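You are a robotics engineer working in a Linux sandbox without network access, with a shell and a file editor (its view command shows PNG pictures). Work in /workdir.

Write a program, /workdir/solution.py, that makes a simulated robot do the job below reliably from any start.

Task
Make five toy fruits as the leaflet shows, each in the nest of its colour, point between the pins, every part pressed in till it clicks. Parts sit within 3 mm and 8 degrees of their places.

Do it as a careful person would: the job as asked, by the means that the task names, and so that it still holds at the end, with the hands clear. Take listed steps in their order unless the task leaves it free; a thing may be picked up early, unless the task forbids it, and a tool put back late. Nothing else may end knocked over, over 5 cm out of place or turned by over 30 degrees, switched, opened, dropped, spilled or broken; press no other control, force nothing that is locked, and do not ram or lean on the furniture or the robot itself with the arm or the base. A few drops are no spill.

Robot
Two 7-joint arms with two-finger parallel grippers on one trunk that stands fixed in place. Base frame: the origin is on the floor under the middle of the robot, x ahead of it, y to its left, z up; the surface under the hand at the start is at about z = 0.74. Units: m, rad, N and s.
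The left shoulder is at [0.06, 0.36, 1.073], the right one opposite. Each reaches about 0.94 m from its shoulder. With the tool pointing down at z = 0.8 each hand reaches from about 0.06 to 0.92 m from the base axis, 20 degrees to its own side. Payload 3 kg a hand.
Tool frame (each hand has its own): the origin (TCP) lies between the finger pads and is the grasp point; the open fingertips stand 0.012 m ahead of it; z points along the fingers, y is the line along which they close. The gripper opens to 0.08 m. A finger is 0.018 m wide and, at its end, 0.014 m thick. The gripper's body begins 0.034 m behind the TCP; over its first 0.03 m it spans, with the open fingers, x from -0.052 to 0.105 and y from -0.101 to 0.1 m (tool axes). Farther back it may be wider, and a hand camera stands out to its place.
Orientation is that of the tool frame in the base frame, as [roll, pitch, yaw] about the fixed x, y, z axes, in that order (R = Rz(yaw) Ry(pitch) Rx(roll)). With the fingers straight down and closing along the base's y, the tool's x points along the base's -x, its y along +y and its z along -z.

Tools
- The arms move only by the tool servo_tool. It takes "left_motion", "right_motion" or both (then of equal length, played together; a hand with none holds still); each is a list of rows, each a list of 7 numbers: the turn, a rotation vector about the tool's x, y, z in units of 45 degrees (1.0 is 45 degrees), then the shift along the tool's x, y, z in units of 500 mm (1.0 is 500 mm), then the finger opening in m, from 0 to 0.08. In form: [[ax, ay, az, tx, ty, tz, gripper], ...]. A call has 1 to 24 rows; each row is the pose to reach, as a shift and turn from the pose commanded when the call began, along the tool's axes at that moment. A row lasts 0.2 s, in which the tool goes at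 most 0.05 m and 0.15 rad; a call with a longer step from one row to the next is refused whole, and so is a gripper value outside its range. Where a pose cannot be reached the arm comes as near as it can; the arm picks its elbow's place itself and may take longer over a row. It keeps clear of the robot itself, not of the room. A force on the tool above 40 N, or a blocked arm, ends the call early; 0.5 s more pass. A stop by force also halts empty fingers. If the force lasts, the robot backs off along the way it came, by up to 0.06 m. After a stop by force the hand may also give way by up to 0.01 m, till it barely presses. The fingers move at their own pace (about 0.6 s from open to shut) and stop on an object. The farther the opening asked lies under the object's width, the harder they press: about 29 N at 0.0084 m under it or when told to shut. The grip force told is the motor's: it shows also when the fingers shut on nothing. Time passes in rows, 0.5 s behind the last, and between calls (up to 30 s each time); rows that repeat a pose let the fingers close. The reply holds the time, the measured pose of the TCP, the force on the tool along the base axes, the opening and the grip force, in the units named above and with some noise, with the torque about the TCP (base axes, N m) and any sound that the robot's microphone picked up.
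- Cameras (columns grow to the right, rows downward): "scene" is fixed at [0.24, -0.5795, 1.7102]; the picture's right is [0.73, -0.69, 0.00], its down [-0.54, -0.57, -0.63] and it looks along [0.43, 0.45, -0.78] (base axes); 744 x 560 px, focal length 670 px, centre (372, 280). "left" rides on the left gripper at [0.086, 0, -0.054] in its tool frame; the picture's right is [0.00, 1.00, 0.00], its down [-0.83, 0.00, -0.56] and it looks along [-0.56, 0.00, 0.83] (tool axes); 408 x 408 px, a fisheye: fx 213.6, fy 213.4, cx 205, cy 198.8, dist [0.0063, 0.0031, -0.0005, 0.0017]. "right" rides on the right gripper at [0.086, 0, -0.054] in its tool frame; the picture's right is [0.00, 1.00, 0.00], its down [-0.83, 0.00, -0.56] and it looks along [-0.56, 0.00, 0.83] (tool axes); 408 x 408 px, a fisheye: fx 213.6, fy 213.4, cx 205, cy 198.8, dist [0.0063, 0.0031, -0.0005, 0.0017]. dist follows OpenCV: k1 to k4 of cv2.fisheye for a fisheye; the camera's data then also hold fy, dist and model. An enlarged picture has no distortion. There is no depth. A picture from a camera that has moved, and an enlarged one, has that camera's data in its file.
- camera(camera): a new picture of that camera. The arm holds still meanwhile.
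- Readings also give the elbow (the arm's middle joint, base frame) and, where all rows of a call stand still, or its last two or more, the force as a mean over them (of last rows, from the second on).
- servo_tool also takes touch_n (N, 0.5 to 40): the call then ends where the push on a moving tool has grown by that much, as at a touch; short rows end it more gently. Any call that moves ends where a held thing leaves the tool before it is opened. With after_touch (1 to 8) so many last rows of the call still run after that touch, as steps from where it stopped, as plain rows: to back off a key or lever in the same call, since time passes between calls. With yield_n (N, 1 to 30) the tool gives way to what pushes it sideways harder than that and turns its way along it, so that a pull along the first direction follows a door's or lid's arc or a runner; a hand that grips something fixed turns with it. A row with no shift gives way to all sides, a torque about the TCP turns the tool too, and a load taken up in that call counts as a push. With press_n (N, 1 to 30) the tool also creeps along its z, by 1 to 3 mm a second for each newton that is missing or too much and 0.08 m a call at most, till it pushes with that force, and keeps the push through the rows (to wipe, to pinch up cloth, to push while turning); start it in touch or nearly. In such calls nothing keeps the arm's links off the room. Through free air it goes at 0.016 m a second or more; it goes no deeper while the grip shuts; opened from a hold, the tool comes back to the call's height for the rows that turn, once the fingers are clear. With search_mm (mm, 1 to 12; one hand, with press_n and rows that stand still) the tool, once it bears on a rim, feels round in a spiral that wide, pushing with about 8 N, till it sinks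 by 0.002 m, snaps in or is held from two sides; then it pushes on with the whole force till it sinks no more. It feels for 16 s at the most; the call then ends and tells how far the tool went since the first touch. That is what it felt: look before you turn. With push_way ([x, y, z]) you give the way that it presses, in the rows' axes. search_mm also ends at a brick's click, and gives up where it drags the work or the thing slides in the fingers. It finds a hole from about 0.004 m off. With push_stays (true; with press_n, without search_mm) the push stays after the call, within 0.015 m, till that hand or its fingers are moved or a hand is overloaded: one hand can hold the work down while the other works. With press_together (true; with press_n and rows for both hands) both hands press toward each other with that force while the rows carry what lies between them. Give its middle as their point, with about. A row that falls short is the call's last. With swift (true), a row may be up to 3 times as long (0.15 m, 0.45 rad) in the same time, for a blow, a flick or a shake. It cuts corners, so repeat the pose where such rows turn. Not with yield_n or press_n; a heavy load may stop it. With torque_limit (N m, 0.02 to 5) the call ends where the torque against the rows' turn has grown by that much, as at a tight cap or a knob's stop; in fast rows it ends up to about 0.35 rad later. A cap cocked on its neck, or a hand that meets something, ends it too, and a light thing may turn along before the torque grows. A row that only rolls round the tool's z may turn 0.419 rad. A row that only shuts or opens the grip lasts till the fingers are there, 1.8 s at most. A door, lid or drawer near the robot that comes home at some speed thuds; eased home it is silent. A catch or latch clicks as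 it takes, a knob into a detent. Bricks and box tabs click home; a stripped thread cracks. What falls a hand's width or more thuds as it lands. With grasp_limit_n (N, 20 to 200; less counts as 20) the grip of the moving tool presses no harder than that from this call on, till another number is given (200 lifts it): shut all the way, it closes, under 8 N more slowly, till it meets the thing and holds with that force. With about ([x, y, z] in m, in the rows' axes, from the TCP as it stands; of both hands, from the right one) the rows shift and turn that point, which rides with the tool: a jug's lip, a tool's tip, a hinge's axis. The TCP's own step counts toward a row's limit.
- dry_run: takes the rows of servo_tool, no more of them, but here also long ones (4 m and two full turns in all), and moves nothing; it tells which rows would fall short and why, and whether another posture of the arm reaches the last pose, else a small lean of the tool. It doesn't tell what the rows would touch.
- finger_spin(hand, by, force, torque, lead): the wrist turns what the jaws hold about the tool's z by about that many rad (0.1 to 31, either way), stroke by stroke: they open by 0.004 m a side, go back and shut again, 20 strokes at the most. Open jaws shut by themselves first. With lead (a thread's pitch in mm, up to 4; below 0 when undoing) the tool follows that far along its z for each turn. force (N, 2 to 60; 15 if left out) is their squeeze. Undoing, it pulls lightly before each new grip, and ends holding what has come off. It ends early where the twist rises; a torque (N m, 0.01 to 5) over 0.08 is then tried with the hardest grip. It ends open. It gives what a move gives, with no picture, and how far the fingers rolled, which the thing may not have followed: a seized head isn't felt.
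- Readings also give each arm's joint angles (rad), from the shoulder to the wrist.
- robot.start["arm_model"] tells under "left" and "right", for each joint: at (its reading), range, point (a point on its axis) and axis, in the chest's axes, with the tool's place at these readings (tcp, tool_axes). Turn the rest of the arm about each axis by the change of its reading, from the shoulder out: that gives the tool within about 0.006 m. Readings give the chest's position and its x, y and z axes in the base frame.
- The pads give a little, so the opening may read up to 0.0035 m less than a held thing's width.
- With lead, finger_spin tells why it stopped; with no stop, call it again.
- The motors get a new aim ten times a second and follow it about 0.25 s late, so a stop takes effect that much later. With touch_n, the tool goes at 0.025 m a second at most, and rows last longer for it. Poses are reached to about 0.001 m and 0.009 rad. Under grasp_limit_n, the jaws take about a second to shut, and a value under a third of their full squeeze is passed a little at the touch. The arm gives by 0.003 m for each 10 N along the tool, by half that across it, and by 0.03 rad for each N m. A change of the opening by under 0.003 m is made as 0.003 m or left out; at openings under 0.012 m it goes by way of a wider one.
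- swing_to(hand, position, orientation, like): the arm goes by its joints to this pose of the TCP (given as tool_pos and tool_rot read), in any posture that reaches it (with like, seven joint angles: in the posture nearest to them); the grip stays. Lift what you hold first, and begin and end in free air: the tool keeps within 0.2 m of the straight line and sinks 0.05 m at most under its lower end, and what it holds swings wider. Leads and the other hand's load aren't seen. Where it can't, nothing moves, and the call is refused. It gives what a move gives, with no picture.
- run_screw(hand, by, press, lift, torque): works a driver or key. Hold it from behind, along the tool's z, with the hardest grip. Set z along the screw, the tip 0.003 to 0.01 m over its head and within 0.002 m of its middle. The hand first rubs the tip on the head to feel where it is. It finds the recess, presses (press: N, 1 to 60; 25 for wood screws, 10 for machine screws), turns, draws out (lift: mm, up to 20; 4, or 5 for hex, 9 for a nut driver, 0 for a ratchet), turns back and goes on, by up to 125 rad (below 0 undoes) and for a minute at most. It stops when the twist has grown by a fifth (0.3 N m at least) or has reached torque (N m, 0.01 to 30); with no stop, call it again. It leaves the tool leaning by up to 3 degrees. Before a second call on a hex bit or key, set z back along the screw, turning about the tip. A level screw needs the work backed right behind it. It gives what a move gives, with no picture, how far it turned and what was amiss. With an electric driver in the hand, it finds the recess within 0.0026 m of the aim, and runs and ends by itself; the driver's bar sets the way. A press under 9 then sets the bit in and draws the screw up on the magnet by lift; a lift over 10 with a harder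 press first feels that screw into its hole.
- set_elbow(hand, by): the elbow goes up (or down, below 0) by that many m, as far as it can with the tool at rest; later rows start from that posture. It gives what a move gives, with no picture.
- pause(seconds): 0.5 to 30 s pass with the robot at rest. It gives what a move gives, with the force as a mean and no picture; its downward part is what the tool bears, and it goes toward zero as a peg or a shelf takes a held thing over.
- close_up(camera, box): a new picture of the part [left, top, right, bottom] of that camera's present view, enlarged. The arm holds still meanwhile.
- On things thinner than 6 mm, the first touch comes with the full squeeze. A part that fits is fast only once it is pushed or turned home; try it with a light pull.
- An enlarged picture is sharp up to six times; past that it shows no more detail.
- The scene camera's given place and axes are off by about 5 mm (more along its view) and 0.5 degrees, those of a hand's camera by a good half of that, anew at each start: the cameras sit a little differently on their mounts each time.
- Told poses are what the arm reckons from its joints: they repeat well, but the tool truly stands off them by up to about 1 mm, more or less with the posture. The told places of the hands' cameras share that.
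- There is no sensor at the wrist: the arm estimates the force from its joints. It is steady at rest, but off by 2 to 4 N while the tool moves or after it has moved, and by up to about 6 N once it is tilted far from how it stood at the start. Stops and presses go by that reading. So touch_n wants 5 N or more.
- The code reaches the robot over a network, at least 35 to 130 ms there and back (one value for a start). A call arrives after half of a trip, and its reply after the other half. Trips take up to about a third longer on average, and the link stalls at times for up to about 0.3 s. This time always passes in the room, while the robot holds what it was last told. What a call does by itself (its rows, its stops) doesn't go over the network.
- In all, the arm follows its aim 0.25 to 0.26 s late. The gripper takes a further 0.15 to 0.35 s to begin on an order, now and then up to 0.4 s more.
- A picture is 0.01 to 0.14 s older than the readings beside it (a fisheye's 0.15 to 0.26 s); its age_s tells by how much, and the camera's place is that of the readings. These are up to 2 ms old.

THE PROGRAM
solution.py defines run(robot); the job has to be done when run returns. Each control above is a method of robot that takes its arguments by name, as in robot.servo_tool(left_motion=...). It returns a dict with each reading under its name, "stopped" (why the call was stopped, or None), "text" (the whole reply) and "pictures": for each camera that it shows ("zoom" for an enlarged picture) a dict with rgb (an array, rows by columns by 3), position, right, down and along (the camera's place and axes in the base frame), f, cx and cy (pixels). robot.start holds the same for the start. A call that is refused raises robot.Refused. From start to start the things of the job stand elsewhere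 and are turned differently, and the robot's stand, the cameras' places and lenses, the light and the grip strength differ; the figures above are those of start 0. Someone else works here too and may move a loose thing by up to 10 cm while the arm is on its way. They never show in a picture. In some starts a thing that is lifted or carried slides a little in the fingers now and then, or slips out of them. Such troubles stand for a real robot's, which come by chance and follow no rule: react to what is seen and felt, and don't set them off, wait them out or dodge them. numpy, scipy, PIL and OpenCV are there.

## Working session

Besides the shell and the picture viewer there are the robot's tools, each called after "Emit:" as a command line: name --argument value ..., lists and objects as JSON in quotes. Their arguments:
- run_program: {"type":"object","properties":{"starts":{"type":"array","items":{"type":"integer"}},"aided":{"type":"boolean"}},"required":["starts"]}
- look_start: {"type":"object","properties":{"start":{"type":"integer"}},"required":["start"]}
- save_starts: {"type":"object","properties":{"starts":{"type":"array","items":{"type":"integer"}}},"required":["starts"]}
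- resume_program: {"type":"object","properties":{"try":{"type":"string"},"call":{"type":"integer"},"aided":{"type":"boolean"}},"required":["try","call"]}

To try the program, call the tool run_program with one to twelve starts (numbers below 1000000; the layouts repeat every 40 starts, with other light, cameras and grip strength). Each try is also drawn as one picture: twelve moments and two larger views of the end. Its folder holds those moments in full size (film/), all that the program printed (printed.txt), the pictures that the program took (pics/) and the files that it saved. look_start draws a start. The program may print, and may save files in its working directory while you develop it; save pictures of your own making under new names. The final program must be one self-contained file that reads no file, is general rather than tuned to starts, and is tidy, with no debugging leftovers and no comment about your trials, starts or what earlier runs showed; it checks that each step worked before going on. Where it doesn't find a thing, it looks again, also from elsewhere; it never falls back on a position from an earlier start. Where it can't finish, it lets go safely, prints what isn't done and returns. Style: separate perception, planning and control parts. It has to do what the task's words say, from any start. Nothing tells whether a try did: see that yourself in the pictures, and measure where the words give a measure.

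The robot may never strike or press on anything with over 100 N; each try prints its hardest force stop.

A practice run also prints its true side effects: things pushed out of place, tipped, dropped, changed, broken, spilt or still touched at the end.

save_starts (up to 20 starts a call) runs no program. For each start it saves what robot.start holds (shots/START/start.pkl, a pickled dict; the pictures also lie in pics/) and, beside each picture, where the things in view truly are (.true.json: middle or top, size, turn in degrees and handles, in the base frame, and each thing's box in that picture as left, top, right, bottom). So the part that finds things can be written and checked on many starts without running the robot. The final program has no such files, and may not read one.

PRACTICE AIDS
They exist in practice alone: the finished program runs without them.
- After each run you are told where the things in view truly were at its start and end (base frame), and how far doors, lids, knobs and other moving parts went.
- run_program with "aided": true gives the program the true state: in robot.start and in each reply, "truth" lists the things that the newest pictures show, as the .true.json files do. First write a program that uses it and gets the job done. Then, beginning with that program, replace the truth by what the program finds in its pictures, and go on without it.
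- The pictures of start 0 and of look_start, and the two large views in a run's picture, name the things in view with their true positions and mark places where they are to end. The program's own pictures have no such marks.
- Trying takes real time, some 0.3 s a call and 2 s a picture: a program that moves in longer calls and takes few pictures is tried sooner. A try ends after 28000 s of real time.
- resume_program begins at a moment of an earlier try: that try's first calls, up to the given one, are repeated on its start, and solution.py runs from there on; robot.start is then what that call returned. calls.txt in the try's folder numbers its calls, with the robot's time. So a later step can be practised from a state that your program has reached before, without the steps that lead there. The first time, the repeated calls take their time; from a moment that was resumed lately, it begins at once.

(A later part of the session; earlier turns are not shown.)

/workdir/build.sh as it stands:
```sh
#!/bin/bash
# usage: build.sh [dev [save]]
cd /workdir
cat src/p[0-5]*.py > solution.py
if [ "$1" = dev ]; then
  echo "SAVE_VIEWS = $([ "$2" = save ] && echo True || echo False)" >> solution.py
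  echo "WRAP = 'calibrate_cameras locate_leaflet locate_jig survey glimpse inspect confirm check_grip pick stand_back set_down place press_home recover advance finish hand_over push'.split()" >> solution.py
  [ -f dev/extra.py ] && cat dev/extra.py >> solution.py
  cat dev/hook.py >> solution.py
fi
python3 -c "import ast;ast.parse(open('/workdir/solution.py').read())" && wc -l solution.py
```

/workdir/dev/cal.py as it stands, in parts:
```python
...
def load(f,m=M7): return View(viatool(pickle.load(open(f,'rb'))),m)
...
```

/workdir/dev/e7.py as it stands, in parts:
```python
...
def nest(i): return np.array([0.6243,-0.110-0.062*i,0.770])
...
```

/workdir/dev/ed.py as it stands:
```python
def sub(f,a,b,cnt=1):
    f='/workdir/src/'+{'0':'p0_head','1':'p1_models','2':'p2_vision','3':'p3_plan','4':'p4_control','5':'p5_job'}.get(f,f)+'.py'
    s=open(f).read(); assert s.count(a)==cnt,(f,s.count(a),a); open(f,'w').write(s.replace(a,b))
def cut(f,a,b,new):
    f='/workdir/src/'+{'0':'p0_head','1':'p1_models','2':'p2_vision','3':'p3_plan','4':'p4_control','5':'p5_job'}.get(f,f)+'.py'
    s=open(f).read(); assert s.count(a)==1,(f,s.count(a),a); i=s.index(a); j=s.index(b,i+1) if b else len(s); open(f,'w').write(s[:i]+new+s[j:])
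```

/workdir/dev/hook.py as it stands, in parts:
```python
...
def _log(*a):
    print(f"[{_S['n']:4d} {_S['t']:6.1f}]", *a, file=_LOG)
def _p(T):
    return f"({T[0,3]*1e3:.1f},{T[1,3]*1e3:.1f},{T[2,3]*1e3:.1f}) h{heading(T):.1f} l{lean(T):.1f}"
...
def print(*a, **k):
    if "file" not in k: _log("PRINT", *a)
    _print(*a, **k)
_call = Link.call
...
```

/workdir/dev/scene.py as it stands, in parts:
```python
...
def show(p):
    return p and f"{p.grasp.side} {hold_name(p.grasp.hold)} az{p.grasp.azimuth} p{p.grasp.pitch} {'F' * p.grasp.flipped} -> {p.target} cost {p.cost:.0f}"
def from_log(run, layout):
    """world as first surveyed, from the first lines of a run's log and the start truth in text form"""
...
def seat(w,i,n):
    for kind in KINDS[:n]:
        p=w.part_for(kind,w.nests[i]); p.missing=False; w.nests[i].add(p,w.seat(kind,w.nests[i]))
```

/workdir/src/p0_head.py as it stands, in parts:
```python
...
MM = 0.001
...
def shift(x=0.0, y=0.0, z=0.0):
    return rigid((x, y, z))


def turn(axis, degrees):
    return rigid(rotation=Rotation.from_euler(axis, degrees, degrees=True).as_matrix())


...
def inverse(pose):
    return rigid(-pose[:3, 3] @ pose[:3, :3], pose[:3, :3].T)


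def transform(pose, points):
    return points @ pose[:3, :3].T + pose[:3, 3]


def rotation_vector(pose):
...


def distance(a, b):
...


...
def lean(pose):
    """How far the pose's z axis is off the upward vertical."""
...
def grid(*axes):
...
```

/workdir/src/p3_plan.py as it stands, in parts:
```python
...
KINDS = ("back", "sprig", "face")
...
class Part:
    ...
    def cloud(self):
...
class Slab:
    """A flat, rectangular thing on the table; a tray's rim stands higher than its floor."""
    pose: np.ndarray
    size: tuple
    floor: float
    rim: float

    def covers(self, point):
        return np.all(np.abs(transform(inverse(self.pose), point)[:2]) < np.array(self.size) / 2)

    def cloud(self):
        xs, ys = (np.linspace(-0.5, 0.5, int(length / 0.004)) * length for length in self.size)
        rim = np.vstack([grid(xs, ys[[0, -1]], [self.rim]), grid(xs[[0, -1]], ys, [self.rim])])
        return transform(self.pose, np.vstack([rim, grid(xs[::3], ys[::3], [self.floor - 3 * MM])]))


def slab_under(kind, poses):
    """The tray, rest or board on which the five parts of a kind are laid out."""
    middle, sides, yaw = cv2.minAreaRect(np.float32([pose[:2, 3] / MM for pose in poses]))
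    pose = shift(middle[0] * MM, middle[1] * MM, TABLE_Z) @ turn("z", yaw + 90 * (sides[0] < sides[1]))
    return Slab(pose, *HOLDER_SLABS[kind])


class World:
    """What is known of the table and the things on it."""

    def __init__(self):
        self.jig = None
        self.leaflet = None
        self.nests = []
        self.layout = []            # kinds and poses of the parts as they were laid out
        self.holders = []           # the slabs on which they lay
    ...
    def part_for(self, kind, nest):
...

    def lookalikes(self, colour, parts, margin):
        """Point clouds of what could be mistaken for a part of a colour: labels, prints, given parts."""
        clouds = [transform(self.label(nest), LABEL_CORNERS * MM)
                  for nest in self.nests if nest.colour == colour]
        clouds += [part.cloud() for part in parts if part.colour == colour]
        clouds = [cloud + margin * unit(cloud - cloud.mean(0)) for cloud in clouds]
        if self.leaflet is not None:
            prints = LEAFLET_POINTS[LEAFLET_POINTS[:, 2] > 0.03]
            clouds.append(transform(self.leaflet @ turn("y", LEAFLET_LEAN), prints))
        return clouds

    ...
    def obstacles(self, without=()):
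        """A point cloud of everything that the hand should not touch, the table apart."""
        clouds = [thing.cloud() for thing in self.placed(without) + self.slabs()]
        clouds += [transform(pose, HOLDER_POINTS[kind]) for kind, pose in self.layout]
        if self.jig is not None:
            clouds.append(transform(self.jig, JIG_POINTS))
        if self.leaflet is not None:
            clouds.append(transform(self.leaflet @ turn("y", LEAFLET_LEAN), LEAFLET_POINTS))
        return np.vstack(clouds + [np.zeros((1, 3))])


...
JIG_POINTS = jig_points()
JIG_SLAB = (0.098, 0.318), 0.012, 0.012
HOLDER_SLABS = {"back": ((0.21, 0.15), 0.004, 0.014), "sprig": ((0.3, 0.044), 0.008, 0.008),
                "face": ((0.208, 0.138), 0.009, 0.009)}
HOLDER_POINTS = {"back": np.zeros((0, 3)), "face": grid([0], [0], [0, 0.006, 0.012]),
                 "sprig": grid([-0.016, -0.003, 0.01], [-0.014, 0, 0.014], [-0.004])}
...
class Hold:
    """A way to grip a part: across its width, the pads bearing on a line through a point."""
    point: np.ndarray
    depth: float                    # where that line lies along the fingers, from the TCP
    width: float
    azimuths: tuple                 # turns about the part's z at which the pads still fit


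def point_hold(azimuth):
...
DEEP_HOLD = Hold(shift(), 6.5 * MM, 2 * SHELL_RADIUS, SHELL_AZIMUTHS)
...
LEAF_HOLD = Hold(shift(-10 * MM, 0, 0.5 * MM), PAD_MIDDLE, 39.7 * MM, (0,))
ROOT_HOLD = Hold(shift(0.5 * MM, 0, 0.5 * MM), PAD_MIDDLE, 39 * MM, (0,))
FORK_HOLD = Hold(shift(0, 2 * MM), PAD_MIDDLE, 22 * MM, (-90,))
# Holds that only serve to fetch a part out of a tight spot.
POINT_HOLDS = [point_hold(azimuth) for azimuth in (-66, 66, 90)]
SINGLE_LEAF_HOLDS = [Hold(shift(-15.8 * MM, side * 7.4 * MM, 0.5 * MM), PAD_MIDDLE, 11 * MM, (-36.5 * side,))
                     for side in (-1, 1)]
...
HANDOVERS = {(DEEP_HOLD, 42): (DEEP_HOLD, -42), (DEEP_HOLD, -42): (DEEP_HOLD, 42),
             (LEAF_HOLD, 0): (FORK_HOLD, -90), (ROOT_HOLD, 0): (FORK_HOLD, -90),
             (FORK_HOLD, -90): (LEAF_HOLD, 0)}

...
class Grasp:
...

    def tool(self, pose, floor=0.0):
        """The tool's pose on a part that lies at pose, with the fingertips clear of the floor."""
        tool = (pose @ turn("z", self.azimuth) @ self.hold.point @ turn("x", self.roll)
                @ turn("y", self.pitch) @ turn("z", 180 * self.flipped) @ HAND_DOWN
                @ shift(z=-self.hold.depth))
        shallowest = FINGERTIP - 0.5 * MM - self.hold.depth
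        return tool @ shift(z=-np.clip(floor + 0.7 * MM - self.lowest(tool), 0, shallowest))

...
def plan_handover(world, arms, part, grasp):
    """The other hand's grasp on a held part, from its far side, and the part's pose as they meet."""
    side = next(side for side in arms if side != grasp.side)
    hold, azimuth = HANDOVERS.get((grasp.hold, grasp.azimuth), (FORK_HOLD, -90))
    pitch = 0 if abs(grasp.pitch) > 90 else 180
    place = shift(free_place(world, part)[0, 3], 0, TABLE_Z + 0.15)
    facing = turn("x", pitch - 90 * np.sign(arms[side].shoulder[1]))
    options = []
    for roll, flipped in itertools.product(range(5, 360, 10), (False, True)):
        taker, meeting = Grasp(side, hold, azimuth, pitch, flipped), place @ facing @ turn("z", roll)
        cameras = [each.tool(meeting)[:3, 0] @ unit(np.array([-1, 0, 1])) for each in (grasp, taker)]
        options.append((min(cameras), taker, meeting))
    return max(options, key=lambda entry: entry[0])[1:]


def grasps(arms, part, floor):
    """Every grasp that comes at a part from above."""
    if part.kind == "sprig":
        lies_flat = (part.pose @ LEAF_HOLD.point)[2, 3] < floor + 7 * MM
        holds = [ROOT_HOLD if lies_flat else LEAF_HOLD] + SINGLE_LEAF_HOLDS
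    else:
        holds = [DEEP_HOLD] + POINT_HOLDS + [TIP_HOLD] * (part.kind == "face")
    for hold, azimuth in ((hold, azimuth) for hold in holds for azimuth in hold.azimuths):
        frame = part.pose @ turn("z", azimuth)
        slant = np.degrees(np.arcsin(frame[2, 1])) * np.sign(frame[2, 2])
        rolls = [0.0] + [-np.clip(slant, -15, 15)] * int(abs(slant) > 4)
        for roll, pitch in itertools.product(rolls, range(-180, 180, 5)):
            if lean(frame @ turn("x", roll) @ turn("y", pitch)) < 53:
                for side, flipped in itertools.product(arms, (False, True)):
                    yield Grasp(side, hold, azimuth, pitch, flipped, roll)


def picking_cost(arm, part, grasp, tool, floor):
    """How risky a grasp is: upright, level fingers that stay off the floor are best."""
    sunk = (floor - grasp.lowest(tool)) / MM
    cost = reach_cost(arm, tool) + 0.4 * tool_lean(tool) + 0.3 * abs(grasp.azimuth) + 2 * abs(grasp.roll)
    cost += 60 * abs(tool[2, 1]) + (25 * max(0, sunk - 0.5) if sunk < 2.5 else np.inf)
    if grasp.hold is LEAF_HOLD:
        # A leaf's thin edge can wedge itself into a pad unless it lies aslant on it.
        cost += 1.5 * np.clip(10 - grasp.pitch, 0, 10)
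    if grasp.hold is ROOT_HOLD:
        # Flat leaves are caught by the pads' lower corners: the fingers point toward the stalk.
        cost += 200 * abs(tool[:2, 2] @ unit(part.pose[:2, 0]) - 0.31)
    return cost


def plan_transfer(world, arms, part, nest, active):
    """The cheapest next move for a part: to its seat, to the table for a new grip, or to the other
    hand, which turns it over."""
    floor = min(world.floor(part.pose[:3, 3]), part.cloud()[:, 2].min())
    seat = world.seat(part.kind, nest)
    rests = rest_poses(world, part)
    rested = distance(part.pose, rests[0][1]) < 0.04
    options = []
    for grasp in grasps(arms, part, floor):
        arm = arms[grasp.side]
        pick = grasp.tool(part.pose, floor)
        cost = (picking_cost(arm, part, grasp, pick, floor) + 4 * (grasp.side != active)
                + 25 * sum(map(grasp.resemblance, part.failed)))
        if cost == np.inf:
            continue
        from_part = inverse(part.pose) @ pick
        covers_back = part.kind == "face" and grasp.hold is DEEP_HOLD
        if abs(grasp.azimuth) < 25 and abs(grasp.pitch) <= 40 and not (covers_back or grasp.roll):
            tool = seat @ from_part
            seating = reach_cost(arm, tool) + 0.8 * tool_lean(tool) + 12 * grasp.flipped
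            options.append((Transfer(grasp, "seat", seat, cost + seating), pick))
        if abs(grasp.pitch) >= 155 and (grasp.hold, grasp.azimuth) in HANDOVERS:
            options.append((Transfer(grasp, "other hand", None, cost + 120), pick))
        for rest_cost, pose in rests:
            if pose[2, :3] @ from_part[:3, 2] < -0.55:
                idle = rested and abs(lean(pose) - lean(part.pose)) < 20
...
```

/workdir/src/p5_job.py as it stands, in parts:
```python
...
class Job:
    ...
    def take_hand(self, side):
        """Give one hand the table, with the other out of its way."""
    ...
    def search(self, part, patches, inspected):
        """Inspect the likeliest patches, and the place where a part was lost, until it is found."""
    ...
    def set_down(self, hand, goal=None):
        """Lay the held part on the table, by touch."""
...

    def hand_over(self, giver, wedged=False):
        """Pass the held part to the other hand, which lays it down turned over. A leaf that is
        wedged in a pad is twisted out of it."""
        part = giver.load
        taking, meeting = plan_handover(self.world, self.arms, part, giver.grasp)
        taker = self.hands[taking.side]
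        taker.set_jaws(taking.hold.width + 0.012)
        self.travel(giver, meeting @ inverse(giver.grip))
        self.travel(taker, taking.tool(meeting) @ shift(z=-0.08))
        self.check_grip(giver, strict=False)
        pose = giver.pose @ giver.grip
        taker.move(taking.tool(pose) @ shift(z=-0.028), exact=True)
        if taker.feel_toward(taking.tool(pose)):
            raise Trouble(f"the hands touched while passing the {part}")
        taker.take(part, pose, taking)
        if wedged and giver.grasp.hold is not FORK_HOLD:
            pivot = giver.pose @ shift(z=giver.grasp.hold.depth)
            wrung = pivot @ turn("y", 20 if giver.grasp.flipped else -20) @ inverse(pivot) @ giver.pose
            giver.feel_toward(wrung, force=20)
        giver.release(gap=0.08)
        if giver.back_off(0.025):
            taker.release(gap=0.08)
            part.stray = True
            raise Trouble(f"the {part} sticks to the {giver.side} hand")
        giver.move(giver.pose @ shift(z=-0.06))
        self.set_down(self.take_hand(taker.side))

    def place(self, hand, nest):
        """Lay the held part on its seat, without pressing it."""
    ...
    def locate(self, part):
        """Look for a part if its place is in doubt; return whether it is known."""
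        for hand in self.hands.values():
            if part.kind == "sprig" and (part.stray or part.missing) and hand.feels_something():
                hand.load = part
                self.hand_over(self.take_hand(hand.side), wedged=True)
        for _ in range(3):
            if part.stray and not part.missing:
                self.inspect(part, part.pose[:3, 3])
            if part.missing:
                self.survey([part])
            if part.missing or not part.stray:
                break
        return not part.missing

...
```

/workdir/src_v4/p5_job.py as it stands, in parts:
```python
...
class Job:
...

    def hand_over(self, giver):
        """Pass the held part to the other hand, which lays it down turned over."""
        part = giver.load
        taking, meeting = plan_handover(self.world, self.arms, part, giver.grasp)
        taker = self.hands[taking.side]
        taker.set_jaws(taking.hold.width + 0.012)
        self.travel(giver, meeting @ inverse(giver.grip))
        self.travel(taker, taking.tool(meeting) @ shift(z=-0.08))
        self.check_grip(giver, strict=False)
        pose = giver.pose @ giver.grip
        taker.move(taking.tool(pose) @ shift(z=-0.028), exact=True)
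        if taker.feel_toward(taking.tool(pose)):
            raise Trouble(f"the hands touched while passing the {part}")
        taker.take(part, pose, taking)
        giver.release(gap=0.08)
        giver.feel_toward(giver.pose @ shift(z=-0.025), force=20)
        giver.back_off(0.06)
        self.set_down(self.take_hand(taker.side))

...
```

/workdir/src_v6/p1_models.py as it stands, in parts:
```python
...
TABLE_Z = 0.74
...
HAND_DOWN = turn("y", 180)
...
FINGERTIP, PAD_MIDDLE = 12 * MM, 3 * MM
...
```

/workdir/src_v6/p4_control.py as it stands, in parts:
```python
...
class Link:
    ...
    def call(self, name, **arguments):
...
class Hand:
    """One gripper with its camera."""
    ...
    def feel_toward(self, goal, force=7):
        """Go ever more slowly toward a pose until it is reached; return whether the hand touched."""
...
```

```bash
cd /workdir; python3 - <<'EOF'
import re,glob
for run,n in [(240,258),(240,918),(241,172),(245,668),(248,1048),(249,562),(249,746),(251,763)]:
    L=open(f'runs/068_start{run}/log.txt').read().splitlines()
    i=next(k for k,l in enumerate(L) if 'RESULT' in l and int(l[1:5])==n)
    k=max(k for k in range(i) if 'PLAN' in L[k])
    j=next((j for j in range(i,len(L)) if 'PLAN' in L[j]),len(L)-1)
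    print('==',run)
    for l in L[k:j+1]:
        if re.search('grip d|slide|hand_over|PLAN|find[13] sprig',l) and not (int(l[1:5])<n-12 and 'find' in l) : 
            if int(l[1:5])<n+14 or 'PLAN' in l: print(l[:140])
EOF
```

```text
== 240
[ 237  343.0] PLAN sprig at (705.3,-59.0,772.2) h-1.3 l0.7: right LEAF_HOLD az0 p0  -> seat cost 16 0.2s
[ 246  358.7]   grip d[-11.8   0.5   9.9] r[ -0.4 179.9  -0.1] 0.0385
[ 249  360.5]   find1 sprig leaf q0.87 (735.8,-60.4,819.2) h-0.9 l0.4 ERR [-1.8  0.6  1.2] yaw 0.1 [dark leaf sprig] 0.1s
[ 249  360.5]   find1 sprig leaf q0.89 (736.5,-60.3,818.9) h-0.6 l1.5 ERR [-1.1  0.8  0.9] yaw 0.4 [dark leaf sprig] 0.1s
[ 249  360.5]   slide d[-1.2 -0.5  0.6] r[-0. -0.  0.] 0.0385
[ 258  375.5]   find1 sprig leaf q0.00 (705.1,-59.3,771.3) h-0.9 l0.2 ERR [38.5 13.7 20.3] yaw 50.1 [dark leaf sprig] 0.0s
[ 267  392.9]   find3 sprig leaf q0.26 (674.8,-72.8,746.8) h-101.5 l100.1 ERR [ 8.9  0.5 -4.7] yaw -50.5 [dark leaf sprig] 1.7s
[ 311  437.5] PLAN sprig at (666.5,-73.6,751.6) h-58.2 l27.7: left EXTRA az36.5 p15  -> table cost 67 0.4s
== 240
[ 894 1341.2] PLAN sprig at (704.8,-59.0,772.1) h-3.5 l0.5: right LEAF_HOLD az0 p0  -> seat cost 16 0.2s
[ 903 1356.5]   grip d[-10.3   0.2   9. ] r[  -0.1 -179.9    0.2] 0.0385
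[ 906 1358.3]   find1 sprig leaf q0.69 (735.7,-60.4,818.9) h-1.1 l0.4 ERR [ 0.1  0.6 -0.1] yaw 1.9 [dark leaf sprig] 0.1s
[ 906 1358.3]   find1 sprig leaf q0.87 (735.2,-60.2,819.2) h-2.8 l2.0 ERR [-0.4  0.8  0.2] yaw 0.2 [dark leaf sprig] 0.1s
[ 906 1358.3]   slide d[-0.3 -0.5  0.4] r[-1.8  0.7 -1.7] 0.0385
[ 918 1376.7]   find1 sprig leaf q0.00 (705.2,-59.2,770.8) h-0.9 l0.4 ERR [46.6  3.9 25.8] yaw 74.1 [dark leaf sprig] 0.0s
[ 971 1434.4] PLAN sprig at (658.1,-63.7,745.0) h-72.8 l18.4: left EXTRA az36.5 p0  -> table cost 121 2.0s
== 241
[ 148  191.2] PLAN sprig at (655.2,-59.7,772.3) h0.8 l0.8: right LEAF_HOLD az0 p0  -> seat cost 15 0.3s
[ 157  206.7]   grip d[-11.4   0.3   9.6] r[  0.2 179.9   0.3] 0.0384
[ 160  208.5]   find1 sprig leaf q0.87 (685.8,-59.6,819.4) h-0.6 l0.0 ERR [-1.8  0.4  0.4] yaw -0.6 [dark leaf sprig] 0.1s
[ 160  208.5]   find1 sprig leaf q0.85 (686.0,-59.5,819.3) h-0.6 l0.8 ERR [-1.6  0.5  0.3] yaw -0.6 [dark leaf sprig] 0.1s
[ 160  208.5]   slide d[-0.5 -0.3  0.5] r[-0. -0.  0.] 0.0384
[ 172  227.0]   find1 sprig leaf q0.75 (661.0,-57.8,772.7) h-26.7 l11.5 ERR [-1.5  0.5  1.6] yaw -3.7 [dark leaf sprig] 0.4s
[ 181  244.0]   find3 sprig leaf q0.78 (662.4,-58.1,771.3) h-26.0 l17.4 ERR [-0.2  0.1  0.2] yaw -3.0 [dark leaf sprig] 3.5s
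[ 181  244.0] PLAN sprig at (662.4,-58.1,771.3) h-26.0 l17.4: right LEAF_HOLD az0 p10  -> seat cost 24 0.4s
== 245
[ 644  933.5] PLAN sprig at (654.5,-10.8,771.9) h0.2 l0.6: right LEAF_HOLD az0 p10  -> seat cost 13 0.3s
[ 653  948.6]   grip d[-10.4  -0.6   6.9] r[  0.1 169.9   0. ] 0.0382
[ 656  950.4]   find1 sprig leaf q0.69 (692.7,-11.2,817.7) h0.8 l0.7 ERR [-1.9 -0.2  0.7] yaw 2.8 [dark leaf sprig] 0.1s
[ 656  950.4]   find1 sprig leaf q0.96 (693.1,-11.3,817.6) h-1.5 l2.0 ERR [-1.5 -0.2  0.6] yaw 0.5 [dark leaf sprig] 0.1s
[ 656  950.4]   slide d[-0.9 -0.  -0.4] r[ 0.4  1.5 -2.3] 0.0382
[ 668  968.5]   find1 sprig leaf q0.40 (652.5,-6.8,763.4) h-11.5 l2.0 ERR [-0.1  0.3 -1.6] yaw 9.5 [dark leaf sprig] 0.4s
[ 677  985.4]   find3 sprig leaf q0.74 (652.1,-7.9,764.5) h-21.2 l68.2 ERR [-0.1 -0.8 -1.1] yaw -0.2 [dark leaf sprig] 3.4s
[ 677  985.4] PLAN sprig at (652.1,-7.9,764.5) h-21.2 l68.2: right ROOT_HOLD az0 p25 F -> seat cost 149 1.1s
== 248
[1024 1439.9] PLAN sprig at (604.7,-9.9,772.4) h0.1 l0.9: left LEAF_HOLD az0 p10  -> seat cost 13 0.2s
[1033 1454.7]   grip d[-9.4 -0.   6.6] r[ -0.4 169.9  -0. ] 0.0385
[1036 1456.4]   find1 sprig leaf q0.83 (642.8,-10.0,819.4) h-0.4 l0.2 ERR [-0.8  0.   1.4] yaw -1.4 [dark leaf sprig] 0.1s
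[1036 1456.4]   find1 sprig leaf q0.96 (642.5,-9.9,819.7) h0.4 l0.9 ERR [-1.1  0.1  1.7] yaw -0.6 [dark leaf sprig] 0.1s
[1036 1456.4]   slide d[-0.3  0.3  0.4] r[-0.5  0.4  0.8] 0.0385
[1048 1473.7]   find1 sprig leaf q0.19 (596.0,-28.3,767.6) h3.7 l1.0 ERR [ -6.6 -14.3   9.6] yaw -2.3 [dark leaf sprig] 0.1s
[1058 1493.6]   find3 sprig leaf q0.78 (601.0,-13.5,756.9) h-176.5 l161.4 ERR [-0.4  0.6 -1. ] yaw 177.5 [dark leaf sprig] 2.6s
[1058 1493.6] PLAN sprig at (601.0,-13.5,756.9) h-176.5 l161.4: left LEAF_HOLD az0 p175  -> other hand cost 157 0.3s
== 249
[ 541  810.6] PLAN sprig at (704.4,-10.3,772.0) h3.0 l0.3: right LEAF_HOLD az0 p10  -> seat cost 12 0.2s
[ 550  827.0]   grip d[-9.6 -0.4  6.8] r[ -0.1 170.   -0. ] 0.0387
[ 553  828.8]   find1 sprig leaf q0.87 (743.3,-9.4,818.7) h0.8 l0.3 ERR [-0.3  0.6  0.7] yaw 0.8 [dark leaf sprig] 0.1s
[ 553  828.8]   find1 sprig leaf q0.92 (742.9,-9.4,819.0) h-0.2 l0.9 ERR [-0.7  0.6  1. ] yaw -0.2 [dark leaf sprig] 0.1s
[ 553  828.8]   slide d[-0.   0.2  0.2] r[ 0.  0. -0.] 0.0387
[ 562  844.0]   find1 sprig leaf q0.23 (690.9,-21.8,757.3) h-28.1 l2.2 ERR [-11.6  -5.5  -5.7] yaw -85.1 [dark leaf sprig] 0.1s
[ 571  861.5]   find3 sprig leaf q0.91 (701.7,-16.2,762.4) h-76.4 l113.3 ERR [-0.4  0.3 -0.2] yaw -133.4 [dark leaf sprig] 1.5s
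[ 571  861.5] PLAN sprig at (701.7,-16.2,762.4) h-76.4 l113.3: None 3.5s
== 249
[ 724 1126.2] PLAN sprig at (705.0,-9.7,772.4) h0.9 l0.7: left LEAF_HOLD az0 p10  -> seat cost 12 0.2s
[ 731 1139.7]   grip d[-9.5  0.5  6.7] r[ -0.1 170.    0.1] 0.0387
[ 734 1141.6]   find1 sprig leaf q0.78 (742.7,-9.2,819.6) h0.4 l0.2 ERR [-0.9  0.8  0.6] yaw -0.6 [dark leaf sprig] 0.1s
[ 734 1141.6]   find1 sprig leaf q0.90 (742.2,-9.1,819.9) h1.0 l0.7 ERR [-1.4  0.9  0.9] yaw 0.0 [dark leaf sprig] 0.1s
[ 734 1141.6]   slide d[-0.6 -0.4  0.2] r[-0.4  0.4  0.6] 0.0387
[ 746 1160.4]   find1 sprig leaf q0.39 (704.4,-5.8,761.4) h-6.9 l2.0 ERR [ 1.8  1.3 -3.6] yaw 7.1 [dark leaf sprig] 0.3s
[ 756 1181.3]   find3 sprig leaf q0.90 (702.6,-6.7,765.3) h-13.9 l66.3 ERR [ 0.4  0.3 -0.3] yaw 0.1 [dark leaf sprig] 1.5s
[ 756 1181.3] PLAN sprig at (702.6,-6.7,765.3) h-13.9 l66.3: right ROOT_HOLD az0 p15 F -> seat cost 153 1.3s
== 251
[ 739 1058.6] PLAN sprig at (655.4,41.0,773.3) h-2.5 l0.5: left LEAF_HOLD az0 p0  -> seat cost 16 0.3s
[ 748 1073.6]   grip d[-10.   -0.1   9.3] r[ -0.2 180.   -0.2] 0.0383
[ 751 1075.4]   find1 sprig leaf q0.88 (685.1,39.8,819.6) h-0.9 l0.2 ERR [-0.5 -0.1  1.6] yaw 0.1 [dark leaf sprig] 0.1s
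[ 751 1075.4]   find1 sprig leaf q0.84 (685.1,39.9,819.6) h-1.4 l0.8 ERR [-0.5 -0.1  1.6] yaw -0.4 [dark leaf sprig] 0.1s
[ 751 1075.4]   slide d[-0.6 -0.1  0.3] r[-0. -0. -0.] 0.0383
[ 763 1093.4]   find1 sprig leaf q0.40 (654.6,43.2,767.7) h-10.0 l3.9 ERR [-1.   1.3  2.6] yaw 7.0 [dark leaf sprig] 0.4s
[ 773 1113.2]   find3 sprig leaf q0.78 (655.6,42.4,766.2) h-14.0 l73.5 ERR [0.5 0.4 0.7] yaw 3.0 [dark leaf sprig] 2.8s
[ 773 1113.2] PLAN sprig at (655.6,42.4,766.2) h-14.0 l73.5: left ROOT_HOLD az0 p30 F -> seat cost 138 0.8s
```

```bash
cd /workdir/dev; cat > e9.py <<'EOF'
from ed import *
sub('3','''    azimuths: tuple                 # turns about the part's z at which the pads still fit
''','''    azimuths: tuple                 # turns about the part's z at which the pads still fit
    beside: float = 0.0             # how far the pads' middle stands off that line, toward the part's x
''')
cut('3','ROOT_HOLD = Hold(','# Holds that only serve','''ROOT_HOLD = Hold(shift(-8 * MM, 0, 0.9 * MM), PAD_MIDDLE, 39 * MM, (0,), beside=8.5 * MM)
STALK_HOLD = Hold(shift(4 * MM), 7.5 * MM, 19 * MM, (0,), beside=8.5 * MM)
''')
sub('3','side * 7.4 * MM, 0.5 * MM)','side * 7.4 * MM, 1.2 * MM)')
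sub('3','''             (LEAF_HOLD, 0): (FORK_HOLD, -90), (ROOT_HOLD, 0): (FORK_HOLD, -90),
             (FORK_HOLD, -90): (LEAF_HOLD, 0)}''','''             (LEAF_HOLD, 0): (STALK_HOLD, 0), (STALK_HOLD, 0): (LEAF_HOLD, 0)}''')
sub('3','''        tool = (pose @ turn("z", self.azimuth) @ self.hold.point @ turn("x", self.roll)
                @ turn("y", self.pitch) @ turn("z", 180 * self.flipped) @ HAND_DOWN
                @ shift(z=-self.hold.depth))
''','''        beside = self.hold.beside if abs(self.pitch) < 90 else -self.hold.beside
        tool = (self.line(pose) @ turn("x", self.roll) @ turn("y", self.pitch) @ shift(beside)
                @ turn("z", 180 * self.flipped) @ HAND_DOWN @ shift(z=-self.hold.depth))
''')
sub('3','''    def tool(self, pose, floor=0.0):''','''    def line(self, pose):
        """The frame whose y axis is the line on which the pads bear."""
        return pose @ turn("z", self.azimuth) @ self.hold.point

    def tool(self, pose, floor=0.0):''')
sub('3','(grasp.hold, grasp.azimuth), (FORK_HOLD, -90))','(grasp.hold, grasp.azimuth), (STALK_HOLD, 0))')
sub('3','holds = [ROOT_HOLD if lies_flat else LEAF_HOLD] + SINGLE_LEAF_HOLDS','holds = [ROOT_HOLD if lies_flat else LEAF_HOLD, STALK_HOLD] + SINGLE_LEAF_HOLDS')
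sub('3','''    if grasp.hold is LEAF_HOLD:
        # A leaf's''','''    if part.kind == "sprig":
        # The pads cannot catch an edge that lies on the floor.
        line = grasp.line(part.pose)
        cost += 100 * max(0, 2 - (line[2, 3] - abs(line[2, 1]) * grasp.hold.width / 2 - floor) / MM)
    if grasp.hold is STALK_HOLD:
        cost += 20 + 5 * max(0, 45 - abs(abs(grasp.pitch) - 90))
    if grasp.hold is LEAF_HOLD:
        # A leaf's''')
sub('3','''    floor = min(world.floor(part.pose[:3, 3]), part.cloud()[:, 2].min())
''','''    floor = world.ground(part)
''')
sub('3','''    def lookalikes(self''','''    def ground(self, part):
        """Height of the floor under a part; where the part lies on it, its own underside tells best."""
        floor, underside = self.floor(part.pose[:3, 3]), part.cloud()[:, 2].min()
        return underside if underside < floor + 2 * MM else floor

    def lookalikes(self''')
sub('3','''        covers_back = part.kind == "face" and grasp.hold is DEEP_HOLD
        if abs(grasp.azimuth) < 25 and abs(grasp.pitch) <= 40 and not (covers_back or grasp.roll):''','''        meets_back = grasp.hold is STALK_HOLD or (part.kind == "face" and grasp.hold is DEEP_HOLD)
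        if abs(grasp.azimuth) < 25 and abs(grasp.pitch) <= 40 and not (meets_back or grasp.roll):''')
# the rest and its blocks
cut('3','''def slab_under(''','class World','''def slab_under(kind, poses):
    """The tray, rest or board on which the five parts of a kind are laid out."""
    middle, sides, yaw = cv2.minAreaRect(np.float32([pose[:2, 3] / MM for pose in poses]))
    pose = shift(middle[0] * MM, middle[1] * MM, TABLE_Z) @ turn("z", yaw + 90 * (sides[0] < sides[1]))
    places = transform(inverse(pose), np.array([each[:3, 3] for each in poses])) * [1, 1, 0]
    return Slab(pose, *HOLDER_SLABS[kind], np.vstack([place + HOLDER_POSTS[kind] for place in places]))


''')
sub('3','''    rim: float

''','''    rim: float
    posts: np.ndarray               # points on the pegs or blocks that stand on it

''')
sub('3','''        return transform(self.pose, np.vstack([rim, grid(xs[::3], ys[::3], [self.floor - 3 * MM])]))''','''        floor = grid(xs[::3], ys[::3], [self.floor - 3 * MM])
        return transform(self.pose, np.vstack([rim, floor, self.posts]))''')
sub('3','''        clouds += [transform(pose, HOLDER_POINTS[kind]) for kind, pose in self.layout]
''','')
sub('3','''JIG_SLAB = (0.098, 0.318), 0.012, 0.012
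''','''JIG_SLAB = (0.098, 0.318), 0.012, 0.012, np.zeros((0, 3))
''')
sub('3','((0.3, 0.044), 0.008, 0.008)','((0.3, 0.044), 0.004, 0.004)')
cut('3','HOLDER_POINTS = ','LEAFLET_POINTS','''HOLDER_POSTS = {"back": np.zeros((0, 3)), "face": grid([0], [0], [0.019, 0.025, 0.031]),
                "sprig": grid(np.linspace(-0.013, 0.013, 6), np.linspace(-0.013, 0.013, 6), [0.01, 0.016])}
''')
sub('5','''        if wedged and giver.grasp.hold is not FORK_HOLD:
            pivot = giver.pose @ shift(z=giver.grasp.hold.depth)
            wrung = pivot @ turn("y", 20 if giver.grasp.flipped else -20) @ inverse(pivot) @ giver.pose
            giver.feel_toward(wrung, force=20)
''','')
sub('5','''    def hand_over(self, giver, wedged=False):
        """Pass the held part to the other hand, which lays it down turned over. A leaf that is
        wedged in a pad is twisted out of it."""''','''    def hand_over(self, giver):
        """Pass the held part from hand to hand until it can be laid down the right way up."""''')
sub('5','''        self.set_down(self.take_hand(taker.side))

    def place''','''        if taking.pitch > 90:
            self.hand_over(taker)
        else:
            self.set_down(self.take_hand(taker.side))

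    def place''')
sub('5','self.hand_over(self.take_hand(hand.side), wedged=True)','self.hand_over(self.take_hand(hand.side))')
EOF
python3 e9.py; cd ..; cat dev/restfit.py | head -40; cat shots/0/pics/*scene*.true.json 2>/dev/null | python3 -c "
import json,sys
d=json.load(sys.stdin); d=d['things'] if isinstance(d,dict) else d
for t in d:
    if 'sprig' in t['name'] or 'peg' in t['name'] or 'tray' in t['name']: print({k:v for k,v in t.items() if k not in('box',)})
"
```

```text
import sys,json; sys.path.insert(0,'/workdir')
from solution import *
import re
run='/workdir/runs/067_start138'
m=[l for l in open(run+'/log.txt') if 'mount q' in l][1]
d=twist(np.array([float(x) for x in re.findall(r'-?\d+\.\d*',m.split(' d[')[1])]))
def box(c,s):
    P=grid(*[[-.5,.5]]*3)*s+c
    return [(a,b) for a,b in itertools.combinations(P,2) if np.sum(np.abs(a-b)>1e-9)==1]
h,a,b,x0=[float(v)*MM for v in sys.argv[1:5]]
E=box(np.array([.745,-.034,.74+h/2]),np.array([.044,.3,h]))
for i in range(-2,3): E+=box(np.array([.745+x0,-.034+.062*i,.748+h/2]),np.array([a,b,.016-h]))
ims=[]
for n in sys.argv[5:]:
    j=json.load(open(f'{run}/pics/{n}_zoom.json')); im=cv2.imread(f'{run}/pics/{n}_zoom.png')
    cam=rigid(j['position'],np.array([j['right'],j['down'],j['along']]).T)
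    L=json.load(open(f'{run}/pics/000_right.json'))
    import pickle; st=pickle.load(open('/workdir/shots/18/start.pkl','rb'))
    T0=rigid(st['right_tool_pos'],Rotation.from_euler('xyz',st['right_tool_rot']).as_matrix())
    told=inverse(T0)@rigid(L['position'],np.array([L['right'],L['down'],L['along']]).T)

    im=np.clip(255*(im/255)**0.7,0,255).astype(np.uint8)
    for p,q in E:
        pts=transform(inverse(cam),np.linspace(p,q,int(np.linalg.norm(p-q)/0.001)+2)); pts=pts[pts[:,2]>0.02]
        for u in pts[:,:2]/pts[:,2:]*j['f']+[j['cx'],j['cy']]:
            if np.all(np.abs(u)<2000): cv2.circle(im,tuple(int(v) for v in u),1,(255,255,0),-1)
    ims.append(cv2.resize(im,(500,500)))
print(d, j.keys(), im.shape)
cv2.imwrite('/tmp/m.png',np.vstack([np.hstack(ims[i:i+3]) for i in range(0,len(ims),3)]))
{'name': 'dark leaf sprig', 'centre': [0.813, -0.034, 0.758], 'size': [0.04, 0.028, 0.006], 'yaw': -76.0, 'tilt': 6, 'foot_top_z': [0.754, 0.763]}
{'name': 'dark leaf sprig', 'centre': [0.823, -0.094, 0.758], 'size': [0.04, 0.028, 0.006], 'yaw': -87.0, 'tilt': 6, 'foot_top_z': [0.754, 0.763]}
{'name': 'dark leaf sprig', 'centre': [0.834, -0.156, 0.758], 'size': [0.04, 0.028, 0.006], 'yaw': -78.0, 'tilt': 6, 'foot_top_z': [0.754, 0.763]}
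{'name': 'dark leaf sprig', 'centre': [0.844, -0.218, 0.758], 'size': [0.04, 0.028, 0.006], 'yaw': -72.0, 'tilt': 6, 'foot_top_z': [0.754, 0.763]}
{'name': 'dark leaf sprig', 'centre': [0.854, -0.278, 0.758], 'size': [0.04, 0.028, 0.006], 'yaw': -83.0, 'tilt': 6, 'foot_top_z': [0.754, 0.763]}
{'name': 'small steel tray', 'centre': [0.676, 0.125, 0.747], 'size': [0.21, 0.15, 0.014], 'yaw': 15.0, 'tilt': 0, 'foot_top_z': [0.74, 0.754]}
```

```bash
cd /workdir; cat > dev/x_drop2.py <<'EOF'

# ---- experiment: backs and sprigs only; every sprig is let go at a random row of a carry, twice ----
_rng = np.random.default_rng()
_dropped = Counter()
_play = Hand.play
def _play2(self, steps, **options):
    part = self.load
    moving = [k for k, s in enumerate(steps) if k == 0 or distance(s, steps[k - 1]) > 0.002]
    if (part is not None and not options and _dropped[id(part)] < 2 and part.kind == 'sprig' and _T['target'] == 'seat'
            and distance(steps[-1], np.eye(4)) > 0.008):
        hits = [k for k in moving if _rng.random() < 0.12]
        if hits:
            k = hits[0]; _dropped[id(part)] += 1
            steps = steps[:k + 4]; steps += steps[-1:] * (k + 4 - len(steps))
            rows = [[*map(float, np.r_[rotation_vector(s) / 45, s[:3, 3] / 0.5]), 0.0 if i < k - 1 else float(self.opening + 0.012)] for i, s in enumerate(steps)]
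            self.link.call("servo_tool", **{self.side + "_motion": rows})
            self.link.call("pause", seconds=0.5)
            _log('DROP', str(part), _p(self.pose))
            return _play(self, [np.eye(4)] * 3)
    return _play(self, steps, **options)
Hand.play = _play2
_T = dict(target=None)
_pt0 = plan_transfer
def plan_transfer(*a):
    p = _pt0(*a); _T['target'] = p and p.target; return p
World.steps = lambda self: [(kind, nest) for stage, kind in enumerate(KINDS[:2]) for nest in self.nests if len(nest.parts) == stage]
QUIET = True
EOF
sed -i 's/^    _print(\*a, \*\*k)$/    if "file" in k or not globals().get("QUIET"): _print(*a, **k)/' dev/hook.py
cat > dev/dr.py <<'EOF'
"""episodes after drops: python3 dev/dr.py 069 [min moves]"""
import re,glob,sys,collections
least=int(sys.argv[2]) if len(sys.argv)>2 else 4
tot=collections.Counter(); holds=collections.defaultdict(collections.Counter)
for f in sorted(glob.glob(f'/workdir/runs/{sys.argv[1]}_*/log.txt')):
    L=open(f).read().splitlines(); ep=None; eps=[]
    for i,l in enumerate(L):
        if ('] DROP' in l or ('PRINT Trouble' in l and re.search('left the tool|slipped',l) and ep is None)):
            if ep is not None: ep['end']='ok'
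            ep=dict(n=int(l[1:5]),ev=[],end='FAIL'); eps.append(ep)
        elif ep is not None:
            m=re.search(r'PLAN (.*) at \(([-\d.]+),([-\d.]+),([-\d.]+)\) h([-\d.]+) l([-\d.]+): (?:None|(\w+) (\w+) az([-\d.]+) p(-?\d+) F? -> (\w+).* cost (\d+))',l)
            if m:
                j=i+1
                while j<len(L) and '] advance' not in L[j]: j+=1
                seg='\n'.join(L[i:j]); t=re.search(r'Trouble:? (.*)',seg)
                res='push' if '] inspect' in seg and '] push' in seg and '] pick' not in seg else '-' if '] pick' not in seg else 'ok' if not t or 'DROP' in seg else 'met' if 'met some' in t[1] else 'miss' if 'missed' in t[1] else 'slip' if re.search('slipped|left the tool',t[1]) else 'shift' if 'shifted' in t[1] else t[1][:25]
                if 'passed its limit' in seg: res+='!'
                ep['ev'].append(f"{l[1:5].strip()}:z{float(m[4])-740:.0f}/l{float(m[6]):.0f} {(m[8] or 'None')[:4]}{m[10] or ''}>{(m[11] or '')[:1]}({m[12]}) {res}")
                if res not in('-','push'): holds[(m[8],m[11],'up' if float(m[6])<90 else 'down')][res]+=1
            elif 'not found' in l: ep['ev'].append(l[1:5].strip()+':NOTFOUND')
            elif "heard: snap" in l: ep['end']='ok'; ep=None
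    for e in eps:
        tot[e['end']]+=1; tot['moves']+=len(e['ev'])
        if len(e['ev'])>=least or e['end']!='ok': print(f.split('/')[-2][4:],e['n'],e['end'],len(e['ev']),' | '.join(e['ev'][:int(sys.argv[3]) if len(sys.argv)>3 else 8]))
print(dict(tot))
for k in sorted(holds,key=str): print(k,dict(holds[k]))
EOF
cp dev/x_drop2.py dev/extra.py; ./build.sh dev; cd dev; python3 - <<'EOF'
from scene import *
w,arms=from_log('067_start138',18)
for i in range(5): seat(w,i,1)
for i in range(5):
    p=w.part_for('sprig',w.nests[i]); print(show(plan_transfer(w,arms,p,w.nests[i],'right')))
p=w.part_for('sprig',w.nests[0])
for z,l in((0.7422,173.4),(0.7426,5)):
  for yaw in (0,90,180,-90):
    p.pose=shift(.5,-.1,z)@turn('z',yaw)@(turn('x',180)@turn('y',6.6) if l>90 else turn('y',-5)); print(round(lean(p.pose)),(p.pose@shift(0.0094))[2,3].round(4),p.cloud()[:,2].min().round(4),show(plan_transfer(w,arms,p,w.nests[0],'right')))
EOF
```

```text
2021 solution.py
```

```bash
cd /workdir; ./build.sh; cd dev; cat > /tmp/t.py <<'EOF'
import sys; sys.path.insert(0,'/workdir/dev')
from scene import *
w,arms=from_log('067_start138',18)
for i in range(5): seat(w,i,1)
for i in range(5):
    p=w.part_for('sprig',w.nests[i]); print(show(plan_transfer(w,arms,p,w.nests[i],'right')))
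p=w.part_for('sprig',w.nests[0])
for z,l in((0.7422,173.4),(0.7426,5)):
  for yaw in (0,90,180,-90):
    p.pose=shift(.5,-.1,z)@turn('z',yaw)@(turn('x',180)@turn('y',6.6) if l>90 else turn('y',-5)); print(round(lean(p.pose)),(p.pose@shift(0.0094))[2,3].round(4),p.cloud()[:,2].min().round(4),show(plan_transfer(w,arms,p,w.nests[0],'right')))
EOF
python3 /tmp/t.py
```

```text
1871 solution.py
left LEAF_HOLD az0 p5  -> seat cost 40
left LEAF_HOLD az0 p0  -> seat cost 48
right LEAF_HOLD az0 p0  -> seat cost 17
right LEAF_HOLD az0 p5  -> seat cost 32
right LEAF_HOLD az0 p10  -> seat cost 28
173 0.7433 0.7388 right STALK_HOLD az0 p175  -> other hand cost 141
173 0.7433 0.7388 right STALK_HOLD az0 p175 F -> other hand cost 141
173 0.7433 0.7388 right STALK_HOLD az0 p175  -> other hand cost 141
173 0.7433 0.7388 right STALK_HOLD az0 p175  -> other hand cost 141
5 0.7434 0.7402 right ROOT_HOLD az0 p-10  -> seat cost 24
5 0.7434 0.7402 right ROOT_HOLD az0 p-10  -> seat cost 24
5 0.7434 0.7402 right ROOT_HOLD az0 p-10 F -> seat cost 36
5 0.7434 0.7402 left ROOT_HOLD az0 p-10  -> seat cost 28
```

```bash
cd /workdir/dev; python3 - <<'EOF'
from ed import *
sub('3','''        cost += 100 * max(0, 2 - (line[2, 3] - abs(line[2, 1]) * grasp.hold.width / 2 - floor) / MM)
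''','''        height = (line[2, 3] - abs(line[2, 1]) * grasp.hold.width / 2 - floor) / MM
        cost += 60 * max(0, 2.5 - height) if height > 1.8 else np.inf
''')
EOF
cd ..; ./build.sh; python3 /tmp/t.py | tail -8; ./build.sh dev
```

```text
1872 solution.py
173 0.7433 0.7388 right STALK_HOLD az0 p175  -> other hand cost 141
173 0.7433 0.7388 right STALK_HOLD az0 p175 F -> other hand cost 141
173 0.7433 0.7388 right STALK_HOLD az0 p175  -> other hand cost 141
173 0.7433 0.7388 right STALK_HOLD az0 p175  -> other hand cost 141
5 0.7434 0.7402 right ROOT_HOLD az0 p-10  -> seat cost 24
5 0.7434 0.7402 right ROOT_HOLD az0 p-10  -> seat cost 24
5 0.7434 0.7402 right ROOT_HOLD az0 p-10 F -> seat cost 36
5 0.7434 0.7402 left ROOT_HOLD az0 p-10  -> seat cost 28
2022 solution.py
```

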